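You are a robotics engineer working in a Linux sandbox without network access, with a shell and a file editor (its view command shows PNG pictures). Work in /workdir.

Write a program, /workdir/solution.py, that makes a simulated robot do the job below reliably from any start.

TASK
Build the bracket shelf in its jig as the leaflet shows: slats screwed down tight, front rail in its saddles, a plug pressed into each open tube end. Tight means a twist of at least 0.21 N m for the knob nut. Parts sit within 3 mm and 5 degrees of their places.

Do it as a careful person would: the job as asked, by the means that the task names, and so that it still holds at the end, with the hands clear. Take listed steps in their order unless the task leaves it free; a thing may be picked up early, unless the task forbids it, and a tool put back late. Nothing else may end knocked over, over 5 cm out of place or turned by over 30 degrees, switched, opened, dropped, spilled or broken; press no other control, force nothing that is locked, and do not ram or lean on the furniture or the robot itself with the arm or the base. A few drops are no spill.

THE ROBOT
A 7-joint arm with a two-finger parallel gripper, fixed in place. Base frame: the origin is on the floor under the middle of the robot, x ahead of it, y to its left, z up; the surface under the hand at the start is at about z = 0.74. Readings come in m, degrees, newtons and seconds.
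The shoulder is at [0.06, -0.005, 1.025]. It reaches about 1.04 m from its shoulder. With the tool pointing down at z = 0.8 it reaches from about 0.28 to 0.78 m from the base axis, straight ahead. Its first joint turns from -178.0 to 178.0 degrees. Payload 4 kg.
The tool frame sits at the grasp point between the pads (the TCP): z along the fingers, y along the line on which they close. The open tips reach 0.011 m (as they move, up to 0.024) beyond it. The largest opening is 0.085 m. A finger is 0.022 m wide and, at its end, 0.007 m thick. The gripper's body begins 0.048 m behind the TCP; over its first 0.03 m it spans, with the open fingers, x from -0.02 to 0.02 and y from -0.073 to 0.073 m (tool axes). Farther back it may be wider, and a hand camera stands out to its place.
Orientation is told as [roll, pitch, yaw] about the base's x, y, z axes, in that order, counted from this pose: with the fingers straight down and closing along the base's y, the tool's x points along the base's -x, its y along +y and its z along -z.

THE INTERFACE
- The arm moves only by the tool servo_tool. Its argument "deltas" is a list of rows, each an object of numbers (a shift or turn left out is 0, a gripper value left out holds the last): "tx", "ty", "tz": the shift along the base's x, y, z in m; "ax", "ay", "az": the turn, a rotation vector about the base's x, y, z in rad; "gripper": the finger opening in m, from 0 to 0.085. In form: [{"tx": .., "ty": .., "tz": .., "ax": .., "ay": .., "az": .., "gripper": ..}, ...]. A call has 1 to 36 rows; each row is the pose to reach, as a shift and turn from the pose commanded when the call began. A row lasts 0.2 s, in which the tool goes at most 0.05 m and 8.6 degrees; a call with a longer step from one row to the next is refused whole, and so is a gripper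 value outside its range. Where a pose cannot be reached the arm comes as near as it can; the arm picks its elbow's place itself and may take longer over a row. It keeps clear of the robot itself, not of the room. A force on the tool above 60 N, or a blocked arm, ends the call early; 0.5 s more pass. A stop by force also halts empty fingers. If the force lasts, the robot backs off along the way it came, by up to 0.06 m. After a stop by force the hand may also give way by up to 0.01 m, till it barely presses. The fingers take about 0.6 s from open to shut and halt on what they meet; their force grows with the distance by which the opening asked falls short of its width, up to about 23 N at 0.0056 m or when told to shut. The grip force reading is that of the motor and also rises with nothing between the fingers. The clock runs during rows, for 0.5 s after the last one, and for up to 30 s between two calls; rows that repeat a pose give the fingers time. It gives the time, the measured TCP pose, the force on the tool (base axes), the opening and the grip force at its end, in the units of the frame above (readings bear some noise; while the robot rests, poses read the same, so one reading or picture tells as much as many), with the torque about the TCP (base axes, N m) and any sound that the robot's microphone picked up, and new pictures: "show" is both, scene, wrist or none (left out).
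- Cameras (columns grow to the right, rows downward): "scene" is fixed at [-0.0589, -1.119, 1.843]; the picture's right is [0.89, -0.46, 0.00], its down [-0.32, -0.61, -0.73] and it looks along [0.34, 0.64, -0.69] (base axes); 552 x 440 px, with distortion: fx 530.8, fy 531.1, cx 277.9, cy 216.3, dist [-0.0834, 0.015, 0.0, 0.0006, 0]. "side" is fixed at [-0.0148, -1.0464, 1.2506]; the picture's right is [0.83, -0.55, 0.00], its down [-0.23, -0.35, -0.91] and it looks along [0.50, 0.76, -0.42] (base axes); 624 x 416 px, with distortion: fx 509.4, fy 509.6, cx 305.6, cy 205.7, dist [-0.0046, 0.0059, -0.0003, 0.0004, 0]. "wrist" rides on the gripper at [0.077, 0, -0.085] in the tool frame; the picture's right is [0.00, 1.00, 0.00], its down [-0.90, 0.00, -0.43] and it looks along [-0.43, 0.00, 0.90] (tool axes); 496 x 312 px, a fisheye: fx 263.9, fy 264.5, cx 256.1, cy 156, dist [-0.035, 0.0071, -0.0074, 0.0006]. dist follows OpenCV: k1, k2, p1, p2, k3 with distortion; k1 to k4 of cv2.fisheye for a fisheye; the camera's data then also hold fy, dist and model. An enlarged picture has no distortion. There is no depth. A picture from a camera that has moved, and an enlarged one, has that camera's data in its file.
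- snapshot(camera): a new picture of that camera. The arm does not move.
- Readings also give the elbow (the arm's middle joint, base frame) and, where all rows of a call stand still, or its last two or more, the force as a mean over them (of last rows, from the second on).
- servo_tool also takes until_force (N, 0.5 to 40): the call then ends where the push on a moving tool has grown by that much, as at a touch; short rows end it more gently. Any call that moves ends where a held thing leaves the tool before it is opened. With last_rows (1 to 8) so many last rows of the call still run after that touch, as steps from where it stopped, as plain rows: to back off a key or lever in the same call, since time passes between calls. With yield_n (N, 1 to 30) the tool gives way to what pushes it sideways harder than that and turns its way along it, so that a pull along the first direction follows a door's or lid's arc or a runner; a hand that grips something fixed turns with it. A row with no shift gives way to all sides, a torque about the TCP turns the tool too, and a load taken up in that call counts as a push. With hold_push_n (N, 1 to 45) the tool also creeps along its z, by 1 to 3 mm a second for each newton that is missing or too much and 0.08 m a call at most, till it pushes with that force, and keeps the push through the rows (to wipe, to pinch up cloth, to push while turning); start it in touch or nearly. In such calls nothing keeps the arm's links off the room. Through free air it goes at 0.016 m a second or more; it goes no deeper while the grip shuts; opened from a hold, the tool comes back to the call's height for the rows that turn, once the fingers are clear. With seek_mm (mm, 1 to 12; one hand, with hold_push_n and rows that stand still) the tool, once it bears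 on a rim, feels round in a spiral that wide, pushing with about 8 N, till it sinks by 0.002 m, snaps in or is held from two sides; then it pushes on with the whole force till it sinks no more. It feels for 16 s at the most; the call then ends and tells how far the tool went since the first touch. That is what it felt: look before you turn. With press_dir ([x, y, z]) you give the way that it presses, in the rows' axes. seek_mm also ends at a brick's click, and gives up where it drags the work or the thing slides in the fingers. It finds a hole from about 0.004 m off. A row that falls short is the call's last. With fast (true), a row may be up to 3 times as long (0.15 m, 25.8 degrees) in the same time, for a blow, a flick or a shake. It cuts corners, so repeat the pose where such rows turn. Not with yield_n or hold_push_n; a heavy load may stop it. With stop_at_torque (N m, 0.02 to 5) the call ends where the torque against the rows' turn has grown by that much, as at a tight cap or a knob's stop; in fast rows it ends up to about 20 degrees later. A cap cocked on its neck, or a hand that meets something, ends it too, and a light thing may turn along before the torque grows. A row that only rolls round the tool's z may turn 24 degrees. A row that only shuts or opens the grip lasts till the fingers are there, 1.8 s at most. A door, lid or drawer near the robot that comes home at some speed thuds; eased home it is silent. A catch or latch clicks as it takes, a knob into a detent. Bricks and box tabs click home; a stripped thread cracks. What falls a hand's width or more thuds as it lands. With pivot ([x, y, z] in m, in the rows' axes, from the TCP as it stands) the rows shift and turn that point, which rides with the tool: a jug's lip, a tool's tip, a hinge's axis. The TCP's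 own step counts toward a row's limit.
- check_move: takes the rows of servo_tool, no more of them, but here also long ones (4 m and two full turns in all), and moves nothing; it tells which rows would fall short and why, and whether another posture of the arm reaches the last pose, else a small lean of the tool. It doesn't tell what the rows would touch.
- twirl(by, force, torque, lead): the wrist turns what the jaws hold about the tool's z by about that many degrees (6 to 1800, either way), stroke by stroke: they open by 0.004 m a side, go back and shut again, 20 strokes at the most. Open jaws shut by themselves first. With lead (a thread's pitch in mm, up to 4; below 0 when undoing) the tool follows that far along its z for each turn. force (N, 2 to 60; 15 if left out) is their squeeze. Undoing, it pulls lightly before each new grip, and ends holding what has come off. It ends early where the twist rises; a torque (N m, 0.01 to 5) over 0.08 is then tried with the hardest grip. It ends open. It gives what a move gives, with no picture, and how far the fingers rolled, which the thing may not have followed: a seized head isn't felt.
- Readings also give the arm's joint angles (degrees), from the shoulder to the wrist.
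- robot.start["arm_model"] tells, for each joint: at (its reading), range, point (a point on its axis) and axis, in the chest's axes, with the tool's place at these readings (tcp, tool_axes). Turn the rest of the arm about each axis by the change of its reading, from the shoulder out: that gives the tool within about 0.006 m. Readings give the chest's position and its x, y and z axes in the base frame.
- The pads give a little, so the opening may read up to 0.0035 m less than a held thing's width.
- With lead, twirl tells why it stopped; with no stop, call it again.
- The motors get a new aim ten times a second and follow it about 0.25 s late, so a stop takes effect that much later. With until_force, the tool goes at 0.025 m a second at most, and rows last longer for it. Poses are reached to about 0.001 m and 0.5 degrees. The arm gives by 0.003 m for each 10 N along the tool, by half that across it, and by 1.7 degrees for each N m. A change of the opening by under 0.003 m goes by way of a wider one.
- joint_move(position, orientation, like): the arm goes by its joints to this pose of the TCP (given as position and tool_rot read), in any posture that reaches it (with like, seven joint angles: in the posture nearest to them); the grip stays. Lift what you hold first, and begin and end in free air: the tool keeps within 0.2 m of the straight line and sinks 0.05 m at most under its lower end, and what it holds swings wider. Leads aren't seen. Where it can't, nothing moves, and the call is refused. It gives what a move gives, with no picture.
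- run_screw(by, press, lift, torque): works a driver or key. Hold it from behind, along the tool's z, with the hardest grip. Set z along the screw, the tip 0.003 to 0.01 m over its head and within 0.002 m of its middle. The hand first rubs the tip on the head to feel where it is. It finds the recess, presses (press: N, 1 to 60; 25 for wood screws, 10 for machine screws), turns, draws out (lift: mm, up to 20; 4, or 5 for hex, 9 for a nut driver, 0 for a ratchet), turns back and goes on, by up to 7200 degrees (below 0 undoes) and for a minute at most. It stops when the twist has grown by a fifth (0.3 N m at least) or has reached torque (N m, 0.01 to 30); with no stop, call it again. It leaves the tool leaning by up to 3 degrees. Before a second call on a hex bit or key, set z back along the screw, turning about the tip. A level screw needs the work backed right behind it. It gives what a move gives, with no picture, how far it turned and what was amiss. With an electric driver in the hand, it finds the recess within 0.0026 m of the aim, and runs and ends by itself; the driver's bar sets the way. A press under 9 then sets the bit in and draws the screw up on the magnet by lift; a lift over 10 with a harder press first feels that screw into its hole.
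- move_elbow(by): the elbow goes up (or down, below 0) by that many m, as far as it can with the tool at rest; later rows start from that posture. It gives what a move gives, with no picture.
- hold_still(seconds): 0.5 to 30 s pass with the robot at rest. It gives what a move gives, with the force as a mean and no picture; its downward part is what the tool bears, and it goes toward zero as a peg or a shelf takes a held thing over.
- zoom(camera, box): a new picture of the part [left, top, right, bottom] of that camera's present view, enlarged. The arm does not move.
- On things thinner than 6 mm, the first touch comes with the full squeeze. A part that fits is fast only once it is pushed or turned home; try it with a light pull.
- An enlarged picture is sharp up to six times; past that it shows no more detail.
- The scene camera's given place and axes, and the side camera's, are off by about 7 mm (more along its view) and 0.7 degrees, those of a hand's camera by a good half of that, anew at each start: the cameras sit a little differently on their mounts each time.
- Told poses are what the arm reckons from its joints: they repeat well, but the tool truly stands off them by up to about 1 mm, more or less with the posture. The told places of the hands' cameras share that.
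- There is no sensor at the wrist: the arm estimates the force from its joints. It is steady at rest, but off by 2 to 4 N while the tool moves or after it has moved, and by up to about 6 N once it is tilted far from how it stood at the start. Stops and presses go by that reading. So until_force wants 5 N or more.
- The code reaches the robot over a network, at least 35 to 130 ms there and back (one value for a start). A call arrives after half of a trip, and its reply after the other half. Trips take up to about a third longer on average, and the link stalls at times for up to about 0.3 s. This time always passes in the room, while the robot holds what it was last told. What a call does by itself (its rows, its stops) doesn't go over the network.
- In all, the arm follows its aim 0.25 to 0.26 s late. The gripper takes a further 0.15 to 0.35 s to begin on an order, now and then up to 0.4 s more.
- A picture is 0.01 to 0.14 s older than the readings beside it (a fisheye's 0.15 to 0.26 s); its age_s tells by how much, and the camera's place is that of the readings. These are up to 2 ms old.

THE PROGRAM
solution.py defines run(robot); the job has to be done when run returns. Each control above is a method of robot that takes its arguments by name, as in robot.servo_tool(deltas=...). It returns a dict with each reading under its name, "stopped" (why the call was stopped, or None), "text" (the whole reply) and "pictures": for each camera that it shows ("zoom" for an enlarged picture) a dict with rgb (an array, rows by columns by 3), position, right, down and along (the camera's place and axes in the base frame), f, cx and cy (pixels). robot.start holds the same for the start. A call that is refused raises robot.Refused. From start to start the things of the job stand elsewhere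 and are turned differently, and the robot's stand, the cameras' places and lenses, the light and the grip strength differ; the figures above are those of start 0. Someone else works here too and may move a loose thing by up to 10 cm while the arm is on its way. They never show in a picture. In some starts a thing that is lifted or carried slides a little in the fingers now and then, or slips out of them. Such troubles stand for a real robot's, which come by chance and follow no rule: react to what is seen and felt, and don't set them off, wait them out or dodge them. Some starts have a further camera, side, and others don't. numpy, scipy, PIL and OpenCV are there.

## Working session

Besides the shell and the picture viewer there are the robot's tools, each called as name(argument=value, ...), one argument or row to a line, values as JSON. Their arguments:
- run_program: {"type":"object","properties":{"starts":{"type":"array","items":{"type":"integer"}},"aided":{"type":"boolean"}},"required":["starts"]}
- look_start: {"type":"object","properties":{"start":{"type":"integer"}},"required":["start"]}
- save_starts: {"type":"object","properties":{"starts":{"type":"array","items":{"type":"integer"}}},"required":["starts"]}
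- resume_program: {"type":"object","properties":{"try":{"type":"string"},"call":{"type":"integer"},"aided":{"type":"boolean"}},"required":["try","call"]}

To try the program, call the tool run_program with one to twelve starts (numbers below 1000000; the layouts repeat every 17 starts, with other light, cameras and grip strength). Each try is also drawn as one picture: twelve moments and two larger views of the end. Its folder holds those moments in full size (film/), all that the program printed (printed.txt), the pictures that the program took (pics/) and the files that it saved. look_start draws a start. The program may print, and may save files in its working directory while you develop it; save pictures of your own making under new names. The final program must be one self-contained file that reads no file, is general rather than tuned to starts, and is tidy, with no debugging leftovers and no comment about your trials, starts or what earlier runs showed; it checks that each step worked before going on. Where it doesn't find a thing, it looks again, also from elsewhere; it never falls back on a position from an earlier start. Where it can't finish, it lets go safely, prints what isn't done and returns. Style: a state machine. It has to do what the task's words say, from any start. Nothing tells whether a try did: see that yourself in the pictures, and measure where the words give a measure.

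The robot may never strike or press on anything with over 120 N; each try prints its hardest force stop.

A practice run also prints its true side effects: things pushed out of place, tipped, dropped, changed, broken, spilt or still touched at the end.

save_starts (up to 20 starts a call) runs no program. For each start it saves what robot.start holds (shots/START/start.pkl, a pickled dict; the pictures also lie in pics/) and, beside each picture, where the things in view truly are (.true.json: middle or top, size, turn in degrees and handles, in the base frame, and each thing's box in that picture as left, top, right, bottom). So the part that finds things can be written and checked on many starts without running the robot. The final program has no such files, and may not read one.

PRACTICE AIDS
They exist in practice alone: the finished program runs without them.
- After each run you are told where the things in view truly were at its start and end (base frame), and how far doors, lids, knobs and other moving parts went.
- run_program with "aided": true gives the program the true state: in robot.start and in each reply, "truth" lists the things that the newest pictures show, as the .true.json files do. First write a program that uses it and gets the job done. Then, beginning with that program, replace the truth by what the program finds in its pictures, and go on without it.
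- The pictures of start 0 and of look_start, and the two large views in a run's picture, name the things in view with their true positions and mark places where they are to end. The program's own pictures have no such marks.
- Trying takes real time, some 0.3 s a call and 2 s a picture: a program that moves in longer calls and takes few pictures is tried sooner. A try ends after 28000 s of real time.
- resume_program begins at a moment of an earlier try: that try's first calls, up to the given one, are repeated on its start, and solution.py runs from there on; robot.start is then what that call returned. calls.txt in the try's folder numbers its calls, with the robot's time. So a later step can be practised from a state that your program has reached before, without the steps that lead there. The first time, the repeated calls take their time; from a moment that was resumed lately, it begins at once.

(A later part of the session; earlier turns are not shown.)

```bash
cd /workdir; cat src/a_geometry* src/b_shapes*
```

```text
"""Builds the bracket shelf in its jig, in the order that the leaflet shows.

The hand camera finds the jig and the parts by fitting their shapes to its pictures. Every
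grasp and journey is planned against those shapes, and every step is checked by touch and by
sight before the state machine at the end of this file goes on to the next.
"""
import itertools

import cv2
import numpy as np
from scipy.spatial.transform import Rotation

MM = 0.001
inv = np.linalg.inv
norm = np.linalg.norm


class Setback(Exception):
    """A step did not go as it should; the message says what was seen or felt."""


# ---------------------------------------------------------------- poses (4 x 4 matrices)

def pose(position=(0, 0, 0), rotation=np.eye(3)):
    result = np.eye(4)
    result[:3, :3], result[:3, 3] = rotation, position
    return result


def shift(x=0.0, y=0.0, z=0.0):
    return pose((x, y, z))


def screw(motion):
    """The pose given by a shift and a rotation vector."""
    return pose(motion[:3], cv2.Rodrigues(np.array(motion[3:], float))[0])


def turn(axis, degrees):
    return screw(np.radians(degrees) * np.eye(6)[3 + "xyz".index(axis)])


def apply(frame, points):
    return np.asarray(points) @ frame[:3, :3].T + frame[:3, 3]


def rotation_between(start, end):
    return Rotation.from_matrix(end[:3, :3] @ start[:3, :3].T).as_rotvec()


def apart(first, second):
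    """The distance and the angle in degrees between two poses."""
    return norm(first[:3, 3] - second[:3, 3]), np.degrees(norm(rotation_between(first, second)))


def between(start, end, step, degrees):
    """Evenly spaced poses on the straight way from start (left out) to end."""
    distance, angle = apart(start, end)
    count = max(1, int(np.ceil(max(distance / step, angle / degrees))))
    way, swing = end[:3, 3] - start[:3, 3], rotation_between(start, end)
    return [pose(start[:3, 3] + share * way, cv2.Rodrigues(share * swing)[0] @ start[:3, :3])
            for share in np.arange(1, count + 1) / count]


def heading(frame):
    return np.degrees(np.arctan2(frame[1, 0], frame[0, 0]))


def about(point, motion):
    """A motion carried out about a point instead of the origin."""
    return pose(point) @ motion @ pose(-np.asarray(point))


# ---------------------------------------------------------------- shapes (given in mm)

class Shape:
    """A solid made of boxes, with samples along the edges that a picture can show.

    A box is (x0, x1, y0, y1, z0, z1, edge radius); bars are rounded only along their length.
    An edge sample holds a point, the normals of the two faces that meet there, their rounding,
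    and whether it is the rim of a dark hole.
    """

    def __init__(self, boxes, rims=(), spacing=2.0, box_edges=True, bars=False):
        self.boxes = np.array(boxes, float) * MM
        edges = [self._box_edges(spacing * MM, bars)] if box_edges else []
        self.edges = np.vstack(edges + list(rims))

    def _box_edges(self, spacing, bars):
        found = []
        for box, axis, (s1, s2) in itertools.product(self.boxes, range(3), itertools.product((-1, 1), repeat=2)):
            limits, radius = box[:6].reshape(3, 2), box[6]
            a1, a2 = (axis + 1) % 3, (axis + 2) % 3
            low, high = limits[axis]
            margin = min(radius + MM, 0.3 * (high - low))
            rows = np.zeros((max(2, int((high - low) / spacing)), 11))
            rows[:, axis] = np.linspace(low + margin, high - margin, len(rows))
            rows[:, a1], rows[:, a2] = limits[a1, int(s1 > 0)], limits[a2, int(s2 > 0)]
            rows[:, 3 + a1], rows[:, 6 + a2] = s1, s2
            rows[:, 9] = 0 if bars and axis != np.ptp(limits, axis=1).argmax() else radius
            found.append(rows)
        rows = np.vstack(found)
        point, n1, n2 = rows[:, :3], 0.2 * MM * rows[:, 3:6], 0.2 * MM * rows[:, 6:9]
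        covered = [self.distance(point + nudge) < 0 for nudge in (n1 - n2, n2 - n1, n1 + n2)]
        return rows[~np.any(covered, axis=0)]

    def distance(self, points):
        """How far points (in the shape's frame) are outside it."""
        nearest = np.inf
        for box in self.boxes:
            out = np.maximum(box[0:6:2] - points, points - box[1:6:2])
            nearest = np.minimum(nearest, norm(np.maximum(out, 0), axis=-1) + np.minimum(out.max(axis=-1), 0))
        return nearest

    def hides(self, points, eye):
        """Whether the shape stands between each of the points and the eye."""
        way = (eye - points + 1e-12)[:, None]
        low = (self.boxes[:, 0:6:2] - points[:, None]) / way
        high = (self.boxes[:, 1:6:2] - points[:, None]) / way
        enter, leave = np.minimum(low, high).max(axis=2), np.maximum(low, high).min(axis=2)
        return ((enter < leave) & (leave > 0) & (enter < 1)).any(axis=1)

    def points(self, spacing):
        """Points that fill the shape out to its corners."""
        grids = [np.meshgrid(*[np.linspace(low, high, int((high - low) / spacing) + 2)
                               for low, high in box[:6].reshape(3, 2)]) for box in self.boxes]
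        return np.vstack([np.reshape(grid, (3, -1)).T for grid in grids])


def rim(face, outline, normals, radius=0.0, hole=True):
    """Edge samples along an outline (mm) in the xy plane of face, whose z is the surface normal."""
    count = len(outline)
    flat = np.zeros((count, 1))
    return np.c_[apply(face, np.c_[outline * MM, flat]), np.tile(face[:3, 2], (count, 1)),
                 np.c_[normals, flat] @ face[:3, :3].T, flat + radius * MM, flat + hole]


def round_hole(face, radius):
    angles = np.radians(np.arange(0, 360, 10))
    ring = np.c_[np.cos(angles), np.sin(angles)]
    return rim(face, radius * ring, -ring)


def square_hole(face, half):
    sides = np.repeat([[1, 0], [0, 1], [-1, 0], [0, -1]], 17, axis=0)
    along = np.tile(np.linspace(2 - half, half - 2, 17), 4)[:, None]
    return rim(face, half * sides + along * sides[:, ::-1], -sides)


def mirrored(box):
    """A box and its mirror image in the xz plane."""
    return [box, (*box[:2], -box[3], -box[2], *box[4:])]


def star_rims():
    """The upper and lower edge of a knob's five-lobed head."""
    angles = np.radians(np.arange(0, 360, 4))
    outline = (14.4 + 1.6 * np.cos(5 * angles))[:, None] * np.c_[np.cos(angles), np.sin(angles)]
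    along = np.roll(outline, -1, axis=0) - np.roll(outline, 1, axis=0)
    normals = np.c_[along[:, 1], -along[:, 0]] / norm(along, axis=1)[:, None]
    return [rim(face, outline, normals, 2.8, hole=False)
            for face in (shift(z=21 * MM), shift(z=11 * MM) @ turn("x", 180))]


# The jig's frame is on the bench top, midway between its sockets; x points away from the robot.
JIG = Shape([(-200, 45, -150, 150, 0, 12, 1.5)] + [box for half in (
    (-182, -160.5, 82, 138, 12, 187, 1.5), (-182, -160.5, 82, 97, 187, 202, 1.5),
    (-182, -160.5, 123, 138, 187, 202, 1.5), (13, 39.5, 82, 138, 12, 152, 1.5),
    (-28.3, -13.5, 82, 138, 12, 34, 2), (-13.5, 13, 82, 97, 12, 34, 2),
    (-13.5, 13, 123, 138, 12, 34, 2)) for box in mirrored(half)], spacing=5)

# A bracket's frame is under the foot of its upright; its arm points along -x.
STUDS_X, SADDLE_X, ARM_TOP = (-55 * MM, -135 * MM), -203.5 * MM, 200 * MM
UPRIGHT_END = shift(z=ARM_TOP)
ARM_END = shift(x=-237.5 * MM, z=187.5 * MM) @ turn("y", -90)
BRACKET = Shape([(-12.5, 12.5, -12.5, 12.5, 0, 200, 1.5), (-237.5, -12.5, -12.5, 12.5, 175, 200, 1.5),
                 (-58, -52, -3, 3, 200, 228, 2.9), (-138, -132, -3, 3, 200, 228, 2.9),
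                 (-189, -185, -10, 10, 200, 213, 0.3), (-222, -218, -10, 10, 200, 213, 0.3)],
                [square_hole(UPRIGHT_END, 10.5), square_hole(ARM_END, 10.5)], bars=True)

# Slat and rail lie along x with their frame under their middle.
SLAT = Shape([(-150, 150, -27.5, 27.5, 0, 15, 1.0)],
             [round_hole(shift(x=x * MM, z=15 * MM), 4.0) for x in (-110, 110)], spacing=3)
RAIL_ENDS = [shift(x=side * 139 * MM, z=12.5 * MM) @ turn("y", side * 90) for side in (1, -1)]
RAIL = Shape([(-139, 139, -12.5, 12.5, 0, 25, 1.5)], [square_hole(end, 10.5) for end in RAIL_ENDS], bars=True)

# A plug's frame is under its cap, where the tube's end comes to lie; a knob's is under its hub.
PLUG = Shape([(-12.5, 12.5, -12.5, 12.5, 0, 11, 2), (-8.5, 8.5, -8.5, 8.5, -14, 0, 1)]
             + [(-half, half, -half, half, z - 1.3, z, 0.3) for half, z in ((10.2, -3.3), (10.2, -7.1), (9.3, -11))], spacing=1.2)
KNOB = Shape([(-11, 11, -11, 11, 11, 20, 0), (-6, 6, -6, 6, 0, 11, 0)],
             star_rims() + [round_hole(shift(z=20.3 * MM), 2.9)], box_edges=False)

# In the jig's frame: the bench with the walls at its left and back, and the free bench top.
BENCH = Shape([(-320, 390, -600, 600, -50, 0, 0)], spacing=500)
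WALLS = Shape([(-900, 500, 600, 700, -500, 900, 0), (390, 500, -900, 700, -500, 900, 0)], spacing=500)
BENCH_AREA = (-0.315, 0.30, -0.595, 0.595)

# The leaflet's board leans back from its lower edge.
LEAFLET = Shape([(0, 4, -210, 210, 0, 297, 0)], spacing=10)
LEAFLET_LEAN = turn("y", 28)
LEAFLET_FOOT = Shape([(0, 40, -210, 210, 0, 1, 0)], spacing=500)

# The piece of the holder round one plug, and the room that is kept clear until the bench has been seen.
PEDESTAL = Shape([(-32, 32, -32, 32, -21, 0, 0)], spacing=500)
UNSEEN = Shape([(-320, 390, -600, 600, 0, 250, 0)], spacing=500)


class Thing:
    """A shape at a place."""

    def __init__(self, shape, place):
        self.shape, self.place = shape, place

    @property
    def corners(self):
        return apply(self.place, self.shape.points(1))

    @property
    def middle(self):
        return (self.corners.min(axis=0) + self.corners.max(axis=0)) / 2

    def gap(self, points):
        """How near some points come to it."""
        return self.shape.distance(apply(inv(self.place), points)).min()
```

```bash
cd /workdir; cat src/c_arm* src/d_vision*
```

```text
# ---------------------------------------------------------------- the arm's geometry

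UPPER_ARM, FOREARM, HAND = 0.4208, 0.3143, 0.3095
DOWN = turn("x", 180)               # fingers down, camera towards +x
LEVEL_READING = turn("y", 180)      # the tool when its orientation reads zero
MOUNT = pose((0.077, 0, -0.085), np.array([[0, 1, 0], [-0.9026, 0, -0.4305], [-0.4305, 0, 0.9026]]).T)


def fingertip(opening):
    """How far the fingertips reach beyond the TCP."""
    return np.sqrt(0.05715 ** 2 - (opening / 2 - 0.0065) ** 2) - 0.0334


def hand_shape(opening):
    """Fingers, linkage and palm in the tool's frame."""
    side, tip = opening / 2 / MM, fingertip(opening) / MM
    halves = [(-11, 11, side, side + 7, tip - 38, tip, 0), (-9, 9, side + 7, side + 14, tip - 44, tip - 6, 0),
              (-15, 15, side, side + 30, tip - 56, tip - 38, 0), (-20, 20, 0, 62 + side / 4, -95, tip - 60, 0)]
    return Shape([box for half in halves for box in mirrored(half)], spacing=200)


def pad_edges(opening):
    """The far edge and the tip of each finger's pad, as the hand camera sees them."""
    tip = fingertip(opening) / MM
    outline = np.r_[np.c_[np.full(28, -11), np.linspace(tip - 33, tip - 6, 28)], np.c_[np.linspace(-6, 6, 20), np.full(20, tip)]]
    normals = np.repeat([[-1, 0], [0, 1]], [28, 20], axis=0)
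    return Shape([(-20, 20, -60, 60, -95, -60, 0)],
                 [rim(shift(y=side * opening / 2) @ turn("x", side * 90), outline * [1, side], normals * [1, side], hole=False)
                  for side in (1, -1)], box_edges=False)


def hand_balls(opening):
    """Balls (x, y, z, radius) that fill the whole hand with its camera and wrist."""
    fingers = hand_shape(opening).points(0.014)
    balls = [(0, 0, z, 38) for z in range(-125, -260, -18)] + [(0, 0, -280, 44), (0, 0, -310, 50)]
    balls += [(x, y, -100, 18) for x in (-16, 16) for y in (-16, 16)]
    balls += [(-44, y, z, 14) for y in (-9, 9) for z in (-92, -110)]
    balls += [(82, y, -100, 18) for y in (-6, 6)] + [(55, 0, -112, 10)]
    balls += [(58, y, -150, 21) for y in (-30, -10, 10, 30)]
    return np.vstack([np.c_[fingers, np.zeros(len(fingers))], np.array(balls) * MM])


def _rotations(axis, angles):
    return Rotation.from_rotvec(np.outer(angles, np.eye(3)["xyz".index(axis)])).as_matrix()


class Kinematics:
    """Joint angles (degrees) and poses of the tool, each from the other."""

    FLIP = np.diag([-1.0, -1.0, 1.0])
    SWIVELS = np.radians(np.arange(-90, 91, 6.0))[:, None]

    def __init__(self, start):
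        model = start["arm_model"]
        chest = pose(start["chest position"], np.array(start["chest axes"]).T)
        self.points = apply(chest, model["point"])
        self.axes = np.array(model["axis"]) @ chest[:3, :3].T
        self.axes /= norm(self.axes, axis=1)[:, None]
        self.readings, self.limits = np.array(model["at"]), np.array(model["range"])
        self.tool = chest @ pose(model["tcp"], Rotation.from_matrix(np.array(model["tool_axes"]).T).as_matrix())
        self.shoulder = np.r_[self.points[0, :2], self.points[1, 2]]

    def forward(self, joints):
        """The tool's poses and the elbow's places for rows of joint angles."""
        changes = np.radians(np.atleast_2d(joints) - self.readings)
        frames = [np.tile(np.eye(4), (len(changes), 1, 1))]
        for point, axis, change in zip(self.points, self.axes, changes.T):
            step = frames[0].copy()
            step[:, :3, :3] = Rotation.from_rotvec(np.outer(change, axis)).as_matrix()
            step[:, :3, 3] = point - step[:, :3, :3] @ point
            frames.append(frames[-1] @ step)
        return frames[-1] @ self.tool, (frames[3] @ np.r_[self.points[3], 1])[:, :3]

    def refine(self, joints, tool):
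        """The joint angles nearest to the given ones that reach a pose exactly."""
        for _ in range(4):
            tools, _ = self.forward(joints + np.vstack([np.zeros(7), 0.1 * np.eye(7)]))
            misses = np.array([np.r_[tool[:3, 3] - t[:3, 3], 0.3 * rotation_between(t, tool)] for t in tools])
            slope = (misses[0] - misses[1:]).T / 0.1
            joints = joints + slope.T @ np.linalg.solve(slope @ slope.T + 2e-8 * np.eye(6), misses[0])
        return joints

    def postures(self, tool):
        """Joint angles that about reach a pose, for each swivel of the elbow and either bend of the wrist."""
        line = tool[:3, 3] - HAND * tool[:3, 2] - self.shoulder
        reach = norm(line)
        if not 0.2 < reach < UPPER_ARM + FOREARM - 0.006:
            return None
        ahead = line / reach
        side = np.cross(ahead, [0, 0, 1]) / np.hypot(*ahead[:2])
        lift = np.arccos((UPPER_ARM ** 2 + reach ** 2 - FOREARM ** 2) / (2 * UPPER_ARM * reach))
        out = np.cos(self.SWIVELS) * np.cross(side, ahead) + np.sin(self.SWIVELS) * side
        upper_way = np.cos(lift) * ahead + np.sin(lift) * out
        sense = np.where(upper_way[:, :2] @ ahead[:2] < 0, -1, 1)
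        q1 = np.arctan2(sense * upper_way[:, 1], sense * upper_way[:, 0])
        q2 = sense * np.arccos(upper_way[:, 2])
        upper = _rotations("z", q1) @ _rotations("y", q2)
        fore = np.einsum("nji,nj->ni", upper, (line - UPPER_ARM * upper_way) / FOREARM)
        q3, q4 = -np.arctan2(fore[:, 1], fore[:, 0]), np.arccos(np.clip(fore[:, 2], -1, 1))
        lower = upper @ _rotations("z", -q3) @ _rotations("y", q4)
        wrist = lower.transpose(0, 2, 1) @ tool[:3, :3] @ self.FLIP
        return np.degrees(np.vstack([
            np.c_[q1, q2, q3, q4, -np.arctan2(bend * wrist[:, 1, 2], bend * wrist[:, 0, 2]),
                  bend * np.arccos(np.clip(wrist[:, 2, 2], -1, 1)),
                  -np.arctan2(bend * wrist[:, 2, 1], -bend * wrist[:, 2, 0])] for bend in (1, -1)]))

    def margins(self, joints):
        return np.minimum(joints - self.limits[:, 0], self.limits[:, 1] - joints)


class Planner:
    """Chooses postures and ways that keep the arm and what it holds clear of the things about it."""

    TRAVEL_MARGIN = 0.02

    def __init__(self, start):
        self.kinematics = Kinematics(start)
        self.body = Thing(Shape([(-50, 50, -50, 50, -290, 60, 0), (-220, 110, -140, 140, -400, -270, 0)], spacing=500),
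                          pose(self.kinematics.shoulder))
        self.random = np.random.default_rng(0)

    @staticmethod
    def gaps(centres, radii, things):
        """For each row of balls, how near they come to the things."""
        gap = np.full(len(centres), np.inf)
        for thing in things:
            gap = np.minimum(gap, (thing.shape.distance(apply(inv(thing.place), centres)) - radii).min(axis=1))
        return gap

    def hand_gap(self, tools, balls, things):
        """For each pose of the tool, how near the balls that ride with it come to the things."""
        tools = np.asarray(tools)
        centres = balls[:, :3] @ tools[:, :3, :3].transpose(0, 2, 1) + tools[:, None, :3, 3]
        return self.gaps(centres, balls[:, 3], [*things, self.body])

    def arm_gap(self, joints, balls, things):
        """For each posture, how near the arm's links come to the things, or the hand to the upper arm."""
        tools, elbows = self.kinematics.forward(joints)
        shoulder, wrists = self.kinematics.shoulder, tools[:, :3, 3] - HAND * tools[:, :3, 2]
        share = np.linspace(0, 1, 9)[:, None]
        fore = elbows[:, None] + share * (wrists - elbows)[:, None]
        upper = shoulder + share * (elbows - shoulder)[:, None]
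        riding = balls[balls[:, 2] > -0.2][::3]
        centres = riding[:, :3] @ tools[:, :3, :3].transpose(0, 2, 1) + tools[:, None, :3, 3]
        own = (norm(centres[:, :, None] - upper[:, None], axis=3).min(axis=2) - riding[:, 3] - 0.05).min(axis=1)
        return np.minimum(self.gaps(np.hstack([fore, upper]), 0.052, things), own)

    def posture(self, tools, near, balls, things):
        """The cost and the best posture at the first of some poses from which the arm can follow the rest."""
        options = [self.kinematics.postures(tool) for tool in tools]
        if any(option is None for option in options):
            return np.inf, None
        options = np.array(options)
        margins = self.kinematics.margins(options).min(axis=0)
        smooth = np.abs(np.diff(options, axis=0, prepend=options[:1]))[..., [1, 3, 5]].max(axis=(0, 2)) < 60
        smooth &= np.ptp(options[..., 6], axis=0) < 180
        swivel = np.abs(np.degrees(np.tile(self.kinematics.SWIVELS[:, 0], 2)))
        costs = (np.clip(22 - margins, 0, None) ** 2).sum(axis=1) / 12 + 0.25 * swivel + 25 * (options[0, :, 5] < 0)
        costs += 0.05 * np.abs(options[0] - near).max(axis=1) + 0.3 * np.clip(np.abs(options[0, :, 4]) - 90, 0, None)
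        costs[(margins.min(axis=1) < 4) | ~smooth] = np.inf
        for index in np.argsort(costs)[:12]:
            if np.isfinite(costs[index]) and self.arm_gap(options[:, index], balls, things).min() > self.TRAVEL_MARGIN:
                return costs[index], self.kinematics.refine(options[0, index], tools[0])
        return np.inf, None

    def route(self, start, goal, balls, things):
        """Postures to pass, each on a straight line of the joints from the last, or None."""
        def gap(joints):
            tools, _ = self.kinematics.forward(joints)
            return np.minimum(self.hand_gap(tools, balls, things), self.arm_gap(joints, balls, things))

        start_gap, goal_gap = gap([start, goal])

        def free(first, second):
            line = np.linspace(first, second, int(np.abs(second - first).max() / 2) + 3)
            allowed = np.minimum(start_gap - 0.003 + 0.001 * np.abs(line - start).max(axis=1),
                                 goal_gap - 0.003 + 0.001 * np.abs(line - goal).max(axis=1))
            needed = np.minimum(allowed, self.TRAVEL_MARGIN)
            return all((gap(line[part]) >= needed[part]).all() for part in (slice(2, None, 6), slice(None)))

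        for vias in self._detours(start, goal):
            path = [start, *vias, goal]
            if all(self.kinematics.margins(via).min() > 3 for via in vias) and all(map(free, path, path[1:])):
                return path[1:]
        return None

    def _detours(self, start, goal):
        """Postures to try on the way: none, then with the arm raised ever higher, then at random."""
        raising = np.array([0, -1, 0, 0, 0, 0, 0])
        yield []
        for height in (8, 16, 26, 38):
            yield [(start + goal) / 2 + height * raising]
            yield [start + height * raising, goal + height * raising]
        for spread in np.linspace(5, 40, 300):
            yield [start + self.random.uniform(low, high, 7) * (goal - start) + self.random.normal(0.5 * spread * raising, spread / 2)
                   for low, high in ((0, 0.5), (0.5, 1))]


# ---------------------------------------------------------------- seeing

OPPONENTS = np.array([[1 / 3, 1 / 3, 1 / 3], [1.5, -1.5, 0], [0, 1.5, -1.5]], np.float32)
BRIGHTER, WARMER, LESS_RED = np.array([1, 0, 0.0]), np.array([0, 0.7, 0.7]), np.array([0.3, -0.9, 0.3])


class View:
    """A picture with the place of its camera, and the hand that shows in it."""

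    def __init__(self, picture, camera, hand=None):
        self.picture, self.camera, self.hand = picture, camera, hand
        self.rgb = cv2.GaussianBlur(picture["rgb"].astype(np.float32), (0, 0), 0.7)
        self.colours = self.rgb @ OPPONENTS.T
        self.focal = np.array([picture["f"], picture.get("fy", picture["f"])])

    def pixels(self, points, camera=None):
        local = apply(inv(self.camera if camera is None else camera), points)
        flat = local[..., :2] / np.maximum(local[..., 2:], 1e-3)
        radius = np.maximum(norm(flat, axis=-1, keepdims=True), 1e-9)
        if self.picture.get("model") == "fisheye":
            angle = np.minimum(np.arctan(radius), 1.3)
            flat = flat / radius * angle * np.polyval([*self.picture["dist"][::-1], 1], angle ** 2)
        elif "dist" in self.picture:
            flat = flat * np.polyval([*self.picture["dist"][1::-1], 1], np.minimum(radius, 1) ** 2)
        return flat * self.focal + [self.picture["cx"], self.picture["cy"]]

    def shows(self, points, things=()):
        """Whether points are in the picture and not behind the hand or one of the things."""
        pixels = self.pixels(points)
        shown = (pixels > 3).all(axis=1) & (pixels < np.array(self.rgb.shape[1::-1]) - 4).all(axis=1)
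        for thing in filter(None, (self.hand, *things)):
            local = inv(thing.place)
            shown[shown] = ~thing.shape.hides(apply(local, points[shown]), apply(local, self.camera[:3, 3]))
        return shown

    @staticmethod
    def sample(image, pixels):
        return cv2.remap(image, pixels.astype(np.float32), None, cv2.INTER_LINEAR, borderMode=cv2.BORDER_REPLICATE)

    def edges_near(self, pixels, normals, reach, tones):
        """How far along its normal each pixel's best edge lies, and how strong that is.

        A tone is the change of colour expected across the edge; with a zero tone any change counts.
        """
        steps = np.arange(-int(reach) - 2, int(reach) + 2.1, 0.5)
        line = pixels[:, None] + steps[:, None] * normals[:, None]
        along = normals[:, None, ::-1] * [-1, 1]
        profile = np.mean([self.sample(self.colours, line + k * along) for k in range(-2, 3)], axis=0)
        change, steps = profile[:, 2:] - profile[:, :-2], steps[1:-1]
        slope = np.where(tones.any(axis=1)[:, None], np.einsum("nsc,nc->ns", change, tones), norm(change, axis=2))
        middle = slope[:, 1:-1]
        peaks = np.where((middle >= slope[:, 2:]) & (middle > slope[:, :-2]), np.maximum(middle, 0), 0)
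        best = (peaks * np.exp(-0.5 * (steps[1:-1] / reach) ** 2)).argmax(axis=1)
        rows = np.arange(len(pixels))
        before, peak, after = slope[rows, best], slope[rows, best + 1], slope[rows, best + 2]
        fraction = np.clip(0.25 * (before - after) / np.minimum(before - 2 * peak + after, -1e-6), -0.25, 0.25)
        return steps[best + 1] + fraction, peaks[rows, best]


class Match:
    """The edges of a shape at a place, paired with the edges found near them in one view."""

    def __init__(self, view, shape, place, reach, tone, things):
        eye = apply(inv(place), view.camera[:3, 3])
        edges = shape.edges
        point, n1, n2, radius, hole = edges[:, :3], edges[:, 3:6], edges[:, 6:9], edges[:, 9:10], edges[:, 10] > 0
        way = (eye - point) / norm(eye - point, axis=1)[:, None]
        face1, face2 = (n1 * way).sum(axis=1)[:, None], (n2 * way).sum(axis=1)[:, None]
        outline = ((face1 > 0) != (face2 > 0))[:, 0]
        normal = np.where(outline[:, None], n1 * np.abs(face2) + n2 * np.abs(face1), n1 + n2)
        normal /= norm(normal, axis=1)[:, None]
        contour = point + radius * (normal - n1 - n2)
        seen = np.where(hole, face1[:, 0] > 0.2, np.maximum(face1, face2)[:, 0] > 0)
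        seen[seen] = ~shape.hides((point + 0.3 * MM * (n1 + n2))[seen], eye)
        seen[seen] = view.shows(apply(place, contour[seen]), things)

        self.view, self.points, self.count, self.index = view, contour[seen], int(seen.sum()), seen
        if not self.count:
            return
        n1, n2, hole, outline = n1[seen], n2[seen], hole[seen], outline[seen]
        pixels = view.pixels(apply(place, self.points))
        along = view.pixels(apply(place, self.points + MM * np.cross(n1, n2))) - pixels
        outward = view.pixels(apply(place, self.points + MM * np.where(hole[:, None], n2, normal[seen]))) - pixels
        self.normals = along[:, ::-1] * [-1, 1] / np.maximum(norm(along, axis=1), 1e-6)[:, None]
        self.normals *= np.where((self.normals * outward).sum(axis=1) < 0, -1, 1)[:, None]
        self.scale = view.focal[0] / np.median(norm(eye - self.points, axis=1))
        tones = np.where(hole[:, None], -BRIGHTER, outline[:, None] * tone)
        offsets, strength = view.edges_near(pixels, self.normals, max(2.0, reach * self.scale), tones)
        self.found = pixels + offsets[:, None] * self.normals
        self.importance = np.where(hole, 2.0, np.where(outline, 1.0, 0.3))
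        self.clear = np.clip((strength - 1.5) / 5, 0, 1)

    def misses(self, place, camera=None):
        return ((self.view.pixels(apply(place, self.points), camera) - self.found) * self.normals).sum(axis=1)


def fit(views, shape, place, doubt, reaches, tone=np.zeros(3), things=(), axes=None, mount_doubt=None):
    """Moves a shape from a guessed place onto its edges in the views.

    doubt is how far the guess may be off along and about the given axes or its own (mm, degrees);
    reaches are how far (mm) edges are sought, round by round. With mount_doubt the cameras are also
    corrected, all alike. Gives the place, the share of edges that agree, and that correction.
    """
    spread = np.r_[doubt, np.zeros(6) if mount_doubt is None else mount_doubt] * np.tile(np.repeat([MM, np.pi / 180], 3), 2)
    free = np.flatnonzero(spread)
    told, axes = [view.camera for view in views], place if axes is None else axes

    def unpack(values):
        motion = np.zeros(12)
        motion[free] = values * spread[free]
        return axes @ screw(motion[:6]) @ inv(axes) @ place, screw(motion[6:])

    def misses(values):
        moved, mount = unpack(values)
        return np.concatenate([match.misses(moved, camera @ mount) for match, camera in matches])

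    values = np.zeros(len(free))
    for reach in reaches:
        moved, mount = unpack(values)
        for view, camera in zip(views, told):
            view.camera = camera @ mount
        matches = [(Match(view, shape, moved, reach * MM, tone, things), camera) for view, camera in zip(views, told)]
        matches = [pair for pair in matches if pair[0].count > 10]
        if not matches:
            return place, 0.0, np.eye(4)
        importance, clear, scale = (np.concatenate([np.broadcast_to(getattr(match, name), match.count) for match, _ in matches])
                                    for name in ("importance", "clear", "scale"))
        softness = np.maximum(0.6, reach * MM * scale / 4)
        slope = np.array([misses(values + 0.01 * step) - misses(values) for step in np.eye(len(free))]).reshape(len(free), len(clear)).T / 0.01
        for _ in range(6):
            miss = misses(values)
            weight = 0.1 * importance * clear / (softness ** 2 + miss ** 2)
            values = values - np.linalg.solve(slope.T * weight @ slope + np.eye(len(free)), slope.T @ (weight * miss) + values)
    agree = np.abs(misses(values)) < 0.8 + 0.5 * MM * scale
    moved, mount = unpack(values)
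    for view, camera in zip(views, told):
        view.camera = camera @ mount
    return moved, (importance * clear * agree).sum() / importance.sum(), mount


def ramp(values, low, high):
    """-1 at low and +1 at high."""
    return np.clip(2 * (values - low) / (high - low) - 1, -1, 1)


def tints(rgb):
    """Brightness, redness and yellowness on log scales."""
    logs = np.log(rgb + 8)
    return np.stack([logs.mean(axis=-1), logs[..., 0] - logs[..., 1], logs[..., 1] - logs[..., 2]], axis=-1)


class Plan:
    """Views laid together into a map of tints, seen from above, at a height over a frame's floor."""

    def __init__(self, views, frame, area, height, cell, things=()):
        self.frame, self.cell = frame, cell
        self.xs, self.ys = np.arange(area[0], area[1], cell), np.arange(area[2], area[3], cell)
        points = apply(frame, np.stack(np.meshgrid(self.xs, self.ys, height, indexing="ij"), axis=-1).reshape(-1, 3))
        size = len(self.xs), len(self.ys)
        total, weights = np.zeros((*size, 3)), np.zeros((*size, 1))
        for view in views:
            weight = view.shows(points, things) / (norm(points[:, :2] - view.camera[:2, 3], axis=1) + 0.1) ** 6
            total += weight.reshape(weights.shape) * tints(view.sample(view.rgb, view.pixels(points).reshape(*size, 2)))
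            weights += weight.reshape(weights.shape)
        self.seen, self.tints = weights[..., 0] > 0, total / np.maximum(weights, 1e-9)

    def search(self, cue, shape, rest, turns, band=0.006):
        """The likeliest places of a shape that lies as rest says, with their scores, best first.

        cue tells from a tint how much it is the shape's (-1 to 1). A score is near 1 where the
        shape's footprint is filled with that tint and the tint ends there.
        """
        corners = apply(rest, shape.points(1))
        size = int((norm(corners[:, :2], axis=1).max() + 2 * band) / self.cell) + 1
        steps, levels = np.arange(-size, size + 1) * self.cell, np.linspace(*np.percentile(corners[:, 2], [0, 100]), 7)
        distance = shape.distance(apply(inv(rest), np.stack(np.meshgrid(steps, steps, levels, indexing="ij"), axis=-1))).min(axis=2)
        inside, outside = distance <= 1e-6, (distance > band) & (distance < 2 * band)
        kernel = (0.6 * inside / inside.sum() - 0.4 * outside / outside.sum()).astype(np.float32)
        evidence = (self.seen * cue(self.tints)).astype(np.float32)
        scores, angles = np.full(evidence.shape, -np.inf), np.zeros(evidence.shape)
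        for angle in turns:
            turned = cv2.warpAffine(kernel, cv2.getRotationMatrix2D((size, size), float(angle), 1), kernel.shape)
            score = cv2.filter2D(evidence, -1, turned, borderType=cv2.BORDER_CONSTANT)
            angles[score > scores], scores = angle, np.maximum(scores, score)
        peaks = np.argwhere((scores >= cv2.dilate(scores, np.ones((9, 9)))) & (scores > 0.2))
        found = [(scores[i, j], self.frame @ shift(self.xs[i], self.ys[j]) @ turn("z", angles[i, j]) @ rest) for i, j in peaks]
        return sorted(found, key=lambda pair: -pair[0])[:40]


def cover(view, evidence, shape, place):
    """Slides and turns a shape on its plane until its silhouette takes in the most evidence; gives that sum and the place."""
    corners = shape.points(1).reshape(-1, 8, 3)

    def taken_in(trial):
        mask = np.zeros(evidence.shape, np.uint8)
        for pixels in view.pixels(apply(trial, corners)):
            cv2.fillConvexPoly(mask, cv2.convexHull((16 * pixels).astype(np.int32)), 1, shift=4)
        return evidence[mask > 0].sum()

    best, middle = (taken_in(place), place), corners.mean(axis=(0, 1))
    for size in np.repeat([4, 2, 1, 0.5], 3):
        steps = [screw(size * np.array([4 * MM * x, 4 * MM * y, 0, 0, 0, 0.025 * spin]))
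                 for x, y, spin in itertools.product((-1, 0, 1), repeat=3)]
        best = max(((taken_in(trial), trial) for trial in (best[1] @ about(middle, step) for step in steps)),
                   key=lambda pair: pair[0])
    return best
```

```bash
cd /workdir; cat src/e_motion* src/f_bench*
```

```text
# ---------------------------------------------------------------- moving

class Arm:
    """The robot's controls in terms of poses; keeps track of the pose commanded and of what is held."""

    def __init__(self, robot):
        self.robot, self.planner = robot, Planner(robot.start)
        self.reading = robot.start
        self.aim = self.tool
        self.held = self.grasp = None       # the thing in the fingers, and the tool's pose in its frame
        self.lens, self.mount_error = robot.start["pictures"]["wrist"], np.eye(4)
        self.camera_offsets, self.heard = [], ""

    @property
    def tool(self):
        turned = Rotation.from_euler("xyz", self.reading["tool_rot"], degrees=True).as_matrix()
        return pose(self.reading["position"], turned) @ LEVEL_READING

    @property
    def joints(self):
        return np.array(self.reading["joint angles"])

    @property
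    def opening(self):
        return self.reading["gripper_width"]

    def balls(self, opening=None):
        """The balls that fill the hand and what it holds."""
        balls = hand_balls(self.opening if opening is None else opening)
        if self.held is None:
            return balls
        load = apply(inv(self.grasp), self.held.shape.points(0.025))
        return np.vstack([balls, np.c_[load, np.zeros(len(load))]])

    def call(self, control, **arguments):
        try:
            reply = getattr(self.robot, control)(**arguments)
        except self.robot.Refused as refusal:
            raise Setback(f"{control} was refused: {refusal}") from None
        if "position" in reply:
            self.reading = reply
        self.heard += " ".join(line for line in reply["text"].splitlines() if line.startswith("heard"))
        return reply

    def follow(self, poses, **options):
        """Sends poses as rows; tells whether the tool went all the way."""
        opening = options.pop("opening", None)
        for first in range(0, len(poses), 36):
            part = poses[first:first + 36]
            rows = [dict(zip(("tx", "ty", "tz", "ax", "ay", "az"),
                             np.r_[tool[:3, 3] - self.aim[:3, 3], rotation_between(self.aim, tool)].tolist()))
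                    for tool in part]
            if opening is not None:
                rows = [dict(row, gripper=float(opening)) for row in rows]
            reply = self.call("servo_tool", deltas=rows, **options)
            if reply["stopped"] or "short" in reply["text"]:
                self.aim = self.tool
                return False
            self.aim = part[-1]
        return True

    def line(self, goal, step=0.025, rest=0):
        """Goes straight to a pose through free air."""
        if not self.follow(between(self.aim, goal, step, 6) + [goal] * rest):
            raise Setback(f"a move ended early: {self.reading['stopped'] or 'out of reach'}")

    def settle(self, goal):
        """Goes to a pose and takes out what the arm falls short of it."""
        self.line(goal, step=0.01, rest=1)
        distance, angle = apart(self.tool, goal)
        if distance > MM or angle > 0.4:
            self.aim = self.tool
            self.line(goal, rest=1)

    def feel(self, goal, force, step=0.005):
        """Goes straight towards a pose until it meets that force; tells whether it did."""
        return not self.follow(between(self.aim, goal, step, 3), until_force=force)

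    def short_of(self, goal, way):
        """How far the tool stands before a pose, along a direction."""
        return (goal[:3, 3] - self.tool[:3, 3]) @ way

    def open_to(self, opening):
        self.follow([self.aim], opening=opening)

    def travel(self, goal, joints, things):
        """Goes by the joints to a pose and posture, around the things."""
        kinematics = self.planner.kinematics
        route = self.planner.route(self.joints, joints, self.balls(), things)
        if route is None:
            raise Setback("there is no free way for the arm")
        legs = [leg for start, end in zip([self.joints, *route], route)
                for leg in np.linspace(start, end, int(np.abs(end - start).max() / 75) + 2)[1:]]
        for leg in legs:
            tool = goal if leg is legs[-1] else kinematics.forward(leg)[0][0]
            angles = Rotation.from_matrix((tool @ LEVEL_READING)[:3, :3]).as_euler("xyz", degrees=True)
            reply = self.call("joint_move", position=tool[:3, 3].tolist(), orientation=angles.tolist(), like=leg.tolist())
            self.aim = self.tool if reply["stopped"] else tool
            if reply["stopped"]:
                raise Setback(f"a journey ended early: {reply['stopped']}")

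    def look(self, points=None):
        """A view from the hand: enlarged to take in some points, or else the whole picture."""
        self.follow([self.aim])
        if points is None:
            picture = self.call("snapshot", camera="wrist")["pictures"]["wrist"]
        else:
            whole = View(self.lens, self.tool @ MOUNT @ self.mount_error)
            pixels, size = whole.pixels(np.asarray(points)), np.array(whole.rgb.shape[1::-1])
            half = np.minimum(max(np.ptp(pixels, axis=0).max() / 2 + 8, 42), size / 2 - 1)
            middle = np.clip((pixels.min(axis=0) + pixels.max(axis=0)) / 2, half, size - half)
            box = np.r_[middle - half, middle + half].round().astype(int).tolist()
            picture = self.call("zoom", camera="wrist", box=box)["pictures"]["zoom"]
        camera = camera_place(picture)
        self.camera_offsets.append(camera[:3, 3] - (self.tool @ MOUNT)[:3, 3])
        camera = pose(-np.median(self.camera_offsets, axis=0)) @ camera
        self.aim = camera @ inv(MOUNT)
        return View(picture, camera @ self.mount_error, Thing(hand_shape(self.opening), self.aim))


def camera_place(picture):
    axes = np.array([picture["right"], picture["down"], picture["along"]]).T
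    return pose(picture["position"], Rotation.from_matrix(axes).as_matrix())


def viewpoint(target, distance, yaw, lean=0.0):
    """The tool's pose that has the camera look at a point (in target's frame) from above, its top towards yaw."""
    return target @ turn("z", yaw) @ turn("y", lean) @ shift(z=distance) @ turn("z", -90) @ DOWN @ inv(MOUNT)


# ---------------------------------------------------------------- the bench and what lies on it

TABLE = shift(z=0.74)


def blue(tint):
    return ramp(-tint[..., 1] - tint[..., 2], -0.2, 0.5)


# The cues below take tints that are counted from the bench top's.

def steel(tint):
    warmth = tint[..., 1] + tint[..., 2]
    return np.minimum(ramp(warmth, -0.1, -0.3), ramp(warmth, -0.85, -0.6))


def pine(tint):
    return ramp(tint[..., 2], 0.04, 0.13)


def red(tint):
    return ramp(tint[..., 1], 0.2, 0.5)


def black(tint):
    return np.minimum(ramp(tint[..., 0], -0.3, -0.6), steel(tint - 0.05))


def paper(tint):
    return np.minimum(ramp(tint[..., 1] + tint[..., 2], -0.05, -0.2), ramp(tint[..., 0], -0.4, -0.1))


class Kind:
    """A kind of part: its shape, its looks, and the ways it can lie, each with the turns to try."""

    def __init__(self, name, count, shape, cue, tone, rests):
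        self.name, self.count, self.shape, self.cue, self.tone, self.rests = name, count, shape, cue, np.array(tone), rests


PLUG_UPRIGHT = shift(z=0.020)
PLUG_LYING = shift(z=0.0122) @ turn("y", -77.5)

BRACKETS = Kind("bracket", 2, BRACKET, steel, WARMER,
                [(shift(0.11, 0.11 * face, 0.0125) @ turn("x", 90 * face), range(0, 360, 3)) for face in (-1, 1)])
SLATS = Kind("slat", 2, SLAT, pine, (0, -0.2, -0.9), [(np.eye(4), range(0, 180, 2))])
RAILS = Kind("rail", 1, RAIL, steel, WARMER, [(np.eye(4), range(0, 180, 2))])
KNOBS = Kind("knob", 4, KNOB, red, LESS_RED, [(np.eye(4), [0])])
PLUGS = Kind("plug", 6, PLUG, black, (0.6, 0.55, 0.55), [(PLUG_UPRIGHT, range(0, 90, 10))])
KINDS = BRACKETS, SLATS, RAILS, KNOBS, PLUGS


class Part(Thing):
    """A part of the shelf; it is loose until it has been brought to the jig."""

    def __init__(self, kind, place):
        super().__init__(kind.shape, place)
        self.kind, self.loose = kind, True


class Bench:
    """Knows where things are, finds out by looking, and takes the hand about among them."""

    def __init__(self, arm):
        self.arm, self.planner = arm, arm.planner
        self.jig, self.top, self.walls = (Thing(shape, np.eye(4)) for shape in (JIG, BENCH, WALLS))
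        self.fixtures, self.parts = [self.jig, self.top, self.walls], []
        self.wood = None

    def things(self, *left_out):
        return [thing for thing in self.fixtures + self.parts if thing is not self.arm.held and thing not in left_out]

    def loose(self, kind):
        return [part for part in self.parts if part.kind is kind and part.loose and part is not self.arm.held]

    def go(self, tools):
        """Takes the tool to the first of some poses, in a posture from which it can follow the rest."""
        arm, things = self.arm, self.things()
        _, joints = self.planner.posture(tools, arm.joints, arm.balls(), things)
        if joints is None:
            raise Setback("the arm cannot reach the place")
        arm.travel(tools[0], joints, things)

    def cost(self, tools):
        """How awkward it is for the arm to follow some poses."""
        return self.planner.posture(tools, self.arm.joints, self.arm.balls(), self.things())[0]

    def free_spots(self, room):
        """Places on the bench top with that much room about them, the nearest to the hand first."""
        x0, x1, y0, y1 = BENCH_AREA
        grid = np.mgrid[x0 + room:x1 - room:0.025, y0 + room:y1 - room:0.025, 0.01:0.02:1].reshape(3, -1).T
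        points = apply(self.jig.place, grid)
        free = self.planner.gaps(points[:, None], room, self.things(self.top)) > 0
        nearness = norm(points[free] - self.arm.tool[:3, 3], axis=1)
        return [self.jig.place @ shift(x, y) for x, y, _ in grid[free][np.argsort(nearness)]]

    def look_at(self, target, distance, yaws, leans, points=None):
        """A view of a place from the handiest of some directions, or None if none can be reached."""
        tools = [viewpoint(target, distance, yaw, lean) for yaw in yaws for lean in leans]
        gaps = self.planner.hand_gap(tools, self.arm.balls(), self.things())
        costs = [self.cost([tool]) if gap > 0.02 else np.inf for tool, gap in zip(tools, gaps)]
        if not np.isfinite(min(costs)):
            return None
        self.go([tools[np.argmin(costs)]])
        return self.arm.look(points)

    def tour(self):
        """Views of the jig from all sides and of the whole bench top."""
        stops = (((-0.075, 0, 0.08), 0.36, (180,), (20, 30)), ((-0.10, -0.42, 0), 0.40, (-135, -90, -45), (0, 12)),
                 ((-0.06, -0.20, 0), 0.40, (-135, -90, -45), (0, 12)), ((-0.075, 0, 0.08), 0.32, (-110, -90), (15, 25)),
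                 ((-0.24, -0.05, 0), 0.40, (-90, -45, 0), (0, 12)), ((-0.075, 0, 0.08), 0.34, (-20, 0, 20), (-20, -10, 0)),
                 ((-0.12, 0.42, 0), 0.40, (-45, 0, 45), (0, 12)), ((-0.10, 0.22, 0), 0.40, (0, 45), (0, 12)),
                 ((-0.075, 0, 0.08), 0.32, (45, 65), (15, 25)))
        unseen = Thing(UNSEEN, self.jig.place)
        self.fixtures.append(unseen)
        try:
            views = [self.look_at(self.jig.place @ pose(point), *way) for point, *way in stops]
        finally:
            self.fixtures.remove(unseen)
        return [view for view in views if view]

    def place_jig(self, place):
        self.jig.place = self.top.place = self.walls.place = place

    def spot_jig(self, picture):
        """Finds about where the jig stands from a picture of the whole scene."""
        view = View(picture, camera_place(picture))
        found = Plan([view], TABLE, (0, 1.0, -0.9, 0.6), 0.011, 0.006).search(blue, JIG, np.eye(4), range(0, 360, 5), band=0.015)
        if not found:
            raise Setback("the jig is not in sight")
        turned = [found[0][1] @ about((-0.078, 0, 0), turn("z", angle)) for angle in (0, 90, 180, 270)]
        self.place_jig(max((cover(view, blue(tints(view.rgb)), JIG, place) for place in turned), key=lambda pair: pair[0])[1])

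    def calibrate(self, views):
        """Finds the jig exactly, and how the hand camera sits: the jig tells its turn, the fingers its shift."""
        place = cover(views[0], blue(tints(views[0].rgb)), JIG, self.jig.place)[1]
        place, agreement, error = fit(views, JIG, place, (10, 10, 1, 0, 0, 2), (15, 10, 6, 4, 2), WARMER,
                                      mount_doubt=(4, 4, 5, 0.5, 0.5, 0.5))
        for _ in range(3):
            fingers = [View(view.picture, MOUNT @ self.arm.mount_error @ error) for view in views]
            shifted = fit(fingers, pad_edges(self.arm.opening), np.eye(4), np.zeros(6), (2, 1, 0.7), BRIGHTER,
                          mount_doubt=(2, 2, 2, 0, 0, 0))[2]
            for view in views:
                view.camera = view.camera @ shifted
            place, agreement, turned = fit(views, JIG, place, (3, 3, 3, 0.1, 0.1, 1), (3, 1.5, 1.5), WARMER,
                                           mount_doubt=(0, 0, 0, 0.5, 0.5, 0.5))
            error = error @ shifted @ turned
        if agreement < 0.5:
            raise Setback("the jig is not where the scene camera shows it")
        self.place_jig(place)
        self.arm.mount_error = self.arm.mount_error @ error

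    def find_leaflet(self, views):
        plan = Plan(views, self.jig.place, BENCH_AREA, 0, 0.004, [self.jig])
        self.wood = np.median(plan.tints[plan.seen], axis=0)
        feet = plan.search(lambda tint: paper(tint - self.wood), LEAFLET_FOOT, np.eye(4), range(-30, 31, 2), band=0.012)
        fits = [fit(views, LEAFLET, foot @ LEAFLET_LEAN, (10, 10, 0, 0, 2, 3), (20, 10, 5, 3), things=[self.jig], axes=foot)
                for _, foot in feet[:5]]
        place, agreement, _ = max(fits, key=lambda result: result[1], default=(None, 0, None))
        if agreement > 0.45:
            self.fixtures.append(Thing(LEAFLET, place))

    def standing(self, *left_out):
        """What rises far enough from the bench to hide things."""
        return [thing for thing in self.things(self.top, self.walls, *left_out)
                if thing.corners[:, 2].max() > self.jig.place[2, 3] + 0.06]

    def refine(self, part, views, doubt=3.0):
        """Corrects the place of a part that lies on something level; gives the agreement."""
        views = sorted(views, key=lambda view: norm(view.camera[:3, 3] - part.middle))[:3]
        spin = 30 if part.kind is KNOBS else 4
        place, agreement, _ = fit(views, part.shape, part.place, (doubt, doubt, 0.7, 0, 0, spin), (1.5 * doubt, doubt, 2, 1.2, 1),
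                                  part.kind.tone, self.standing(part), axes=pose(part.middle, self.jig.place[:3, :3]))
        if agreement > 0.45:
            part.place = place
        return agreement

    def find_parts(self, views, kinds=KINDS, area=BENCH_AREA):
        """Adds the parts that lie in an area and are not yet known."""
        plan = Plan(views, self.jig.place, area, 0.02, 0.003, self.standing())
        for kind in kinds:
            found = [pair for rest, turns in kind.rests
                     for pair in plan.search(lambda tint: kind.cue(tint - self.wood), kind.shape, rest, turns)]
            for score, place in sorted(found, key=lambda pair: -pair[0]):
                part = Part(kind, place)
                points = apply(place, kind.shape.points(0.008))
                overlap = max((np.mean(other.shape.distance(apply(inv(other.place), points)) < 0.002) for other in self.parts), default=0)
                if sum(other.kind is kind for other in self.parts) == kind.count or score < 0.45:
                    break
                if overlap < 0.15 and self.refine(part, views, 4.0) > 0.45:
                    self.parts.append(part)

    def survey(self):
        """Looks over the whole bench and finds the loose parts anew; the first time, the jig and the leaflet too."""
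        self.arm.open_to(0.085)
        views = self.tour()
        if len(views) < 4:
            raise Setback("the bench cannot be looked over")
        first = self.wood is None
        if first:
            self.calibrate(views)
            self.find_leaflet(views)
        self.parts = [part for part in self.parts if not part.loose]
        self.find_parts(views)
        if first:
            self.fixtures += [Thing(PEDESTAL, plug.place) for plug in self.loose(PLUGS)]
```

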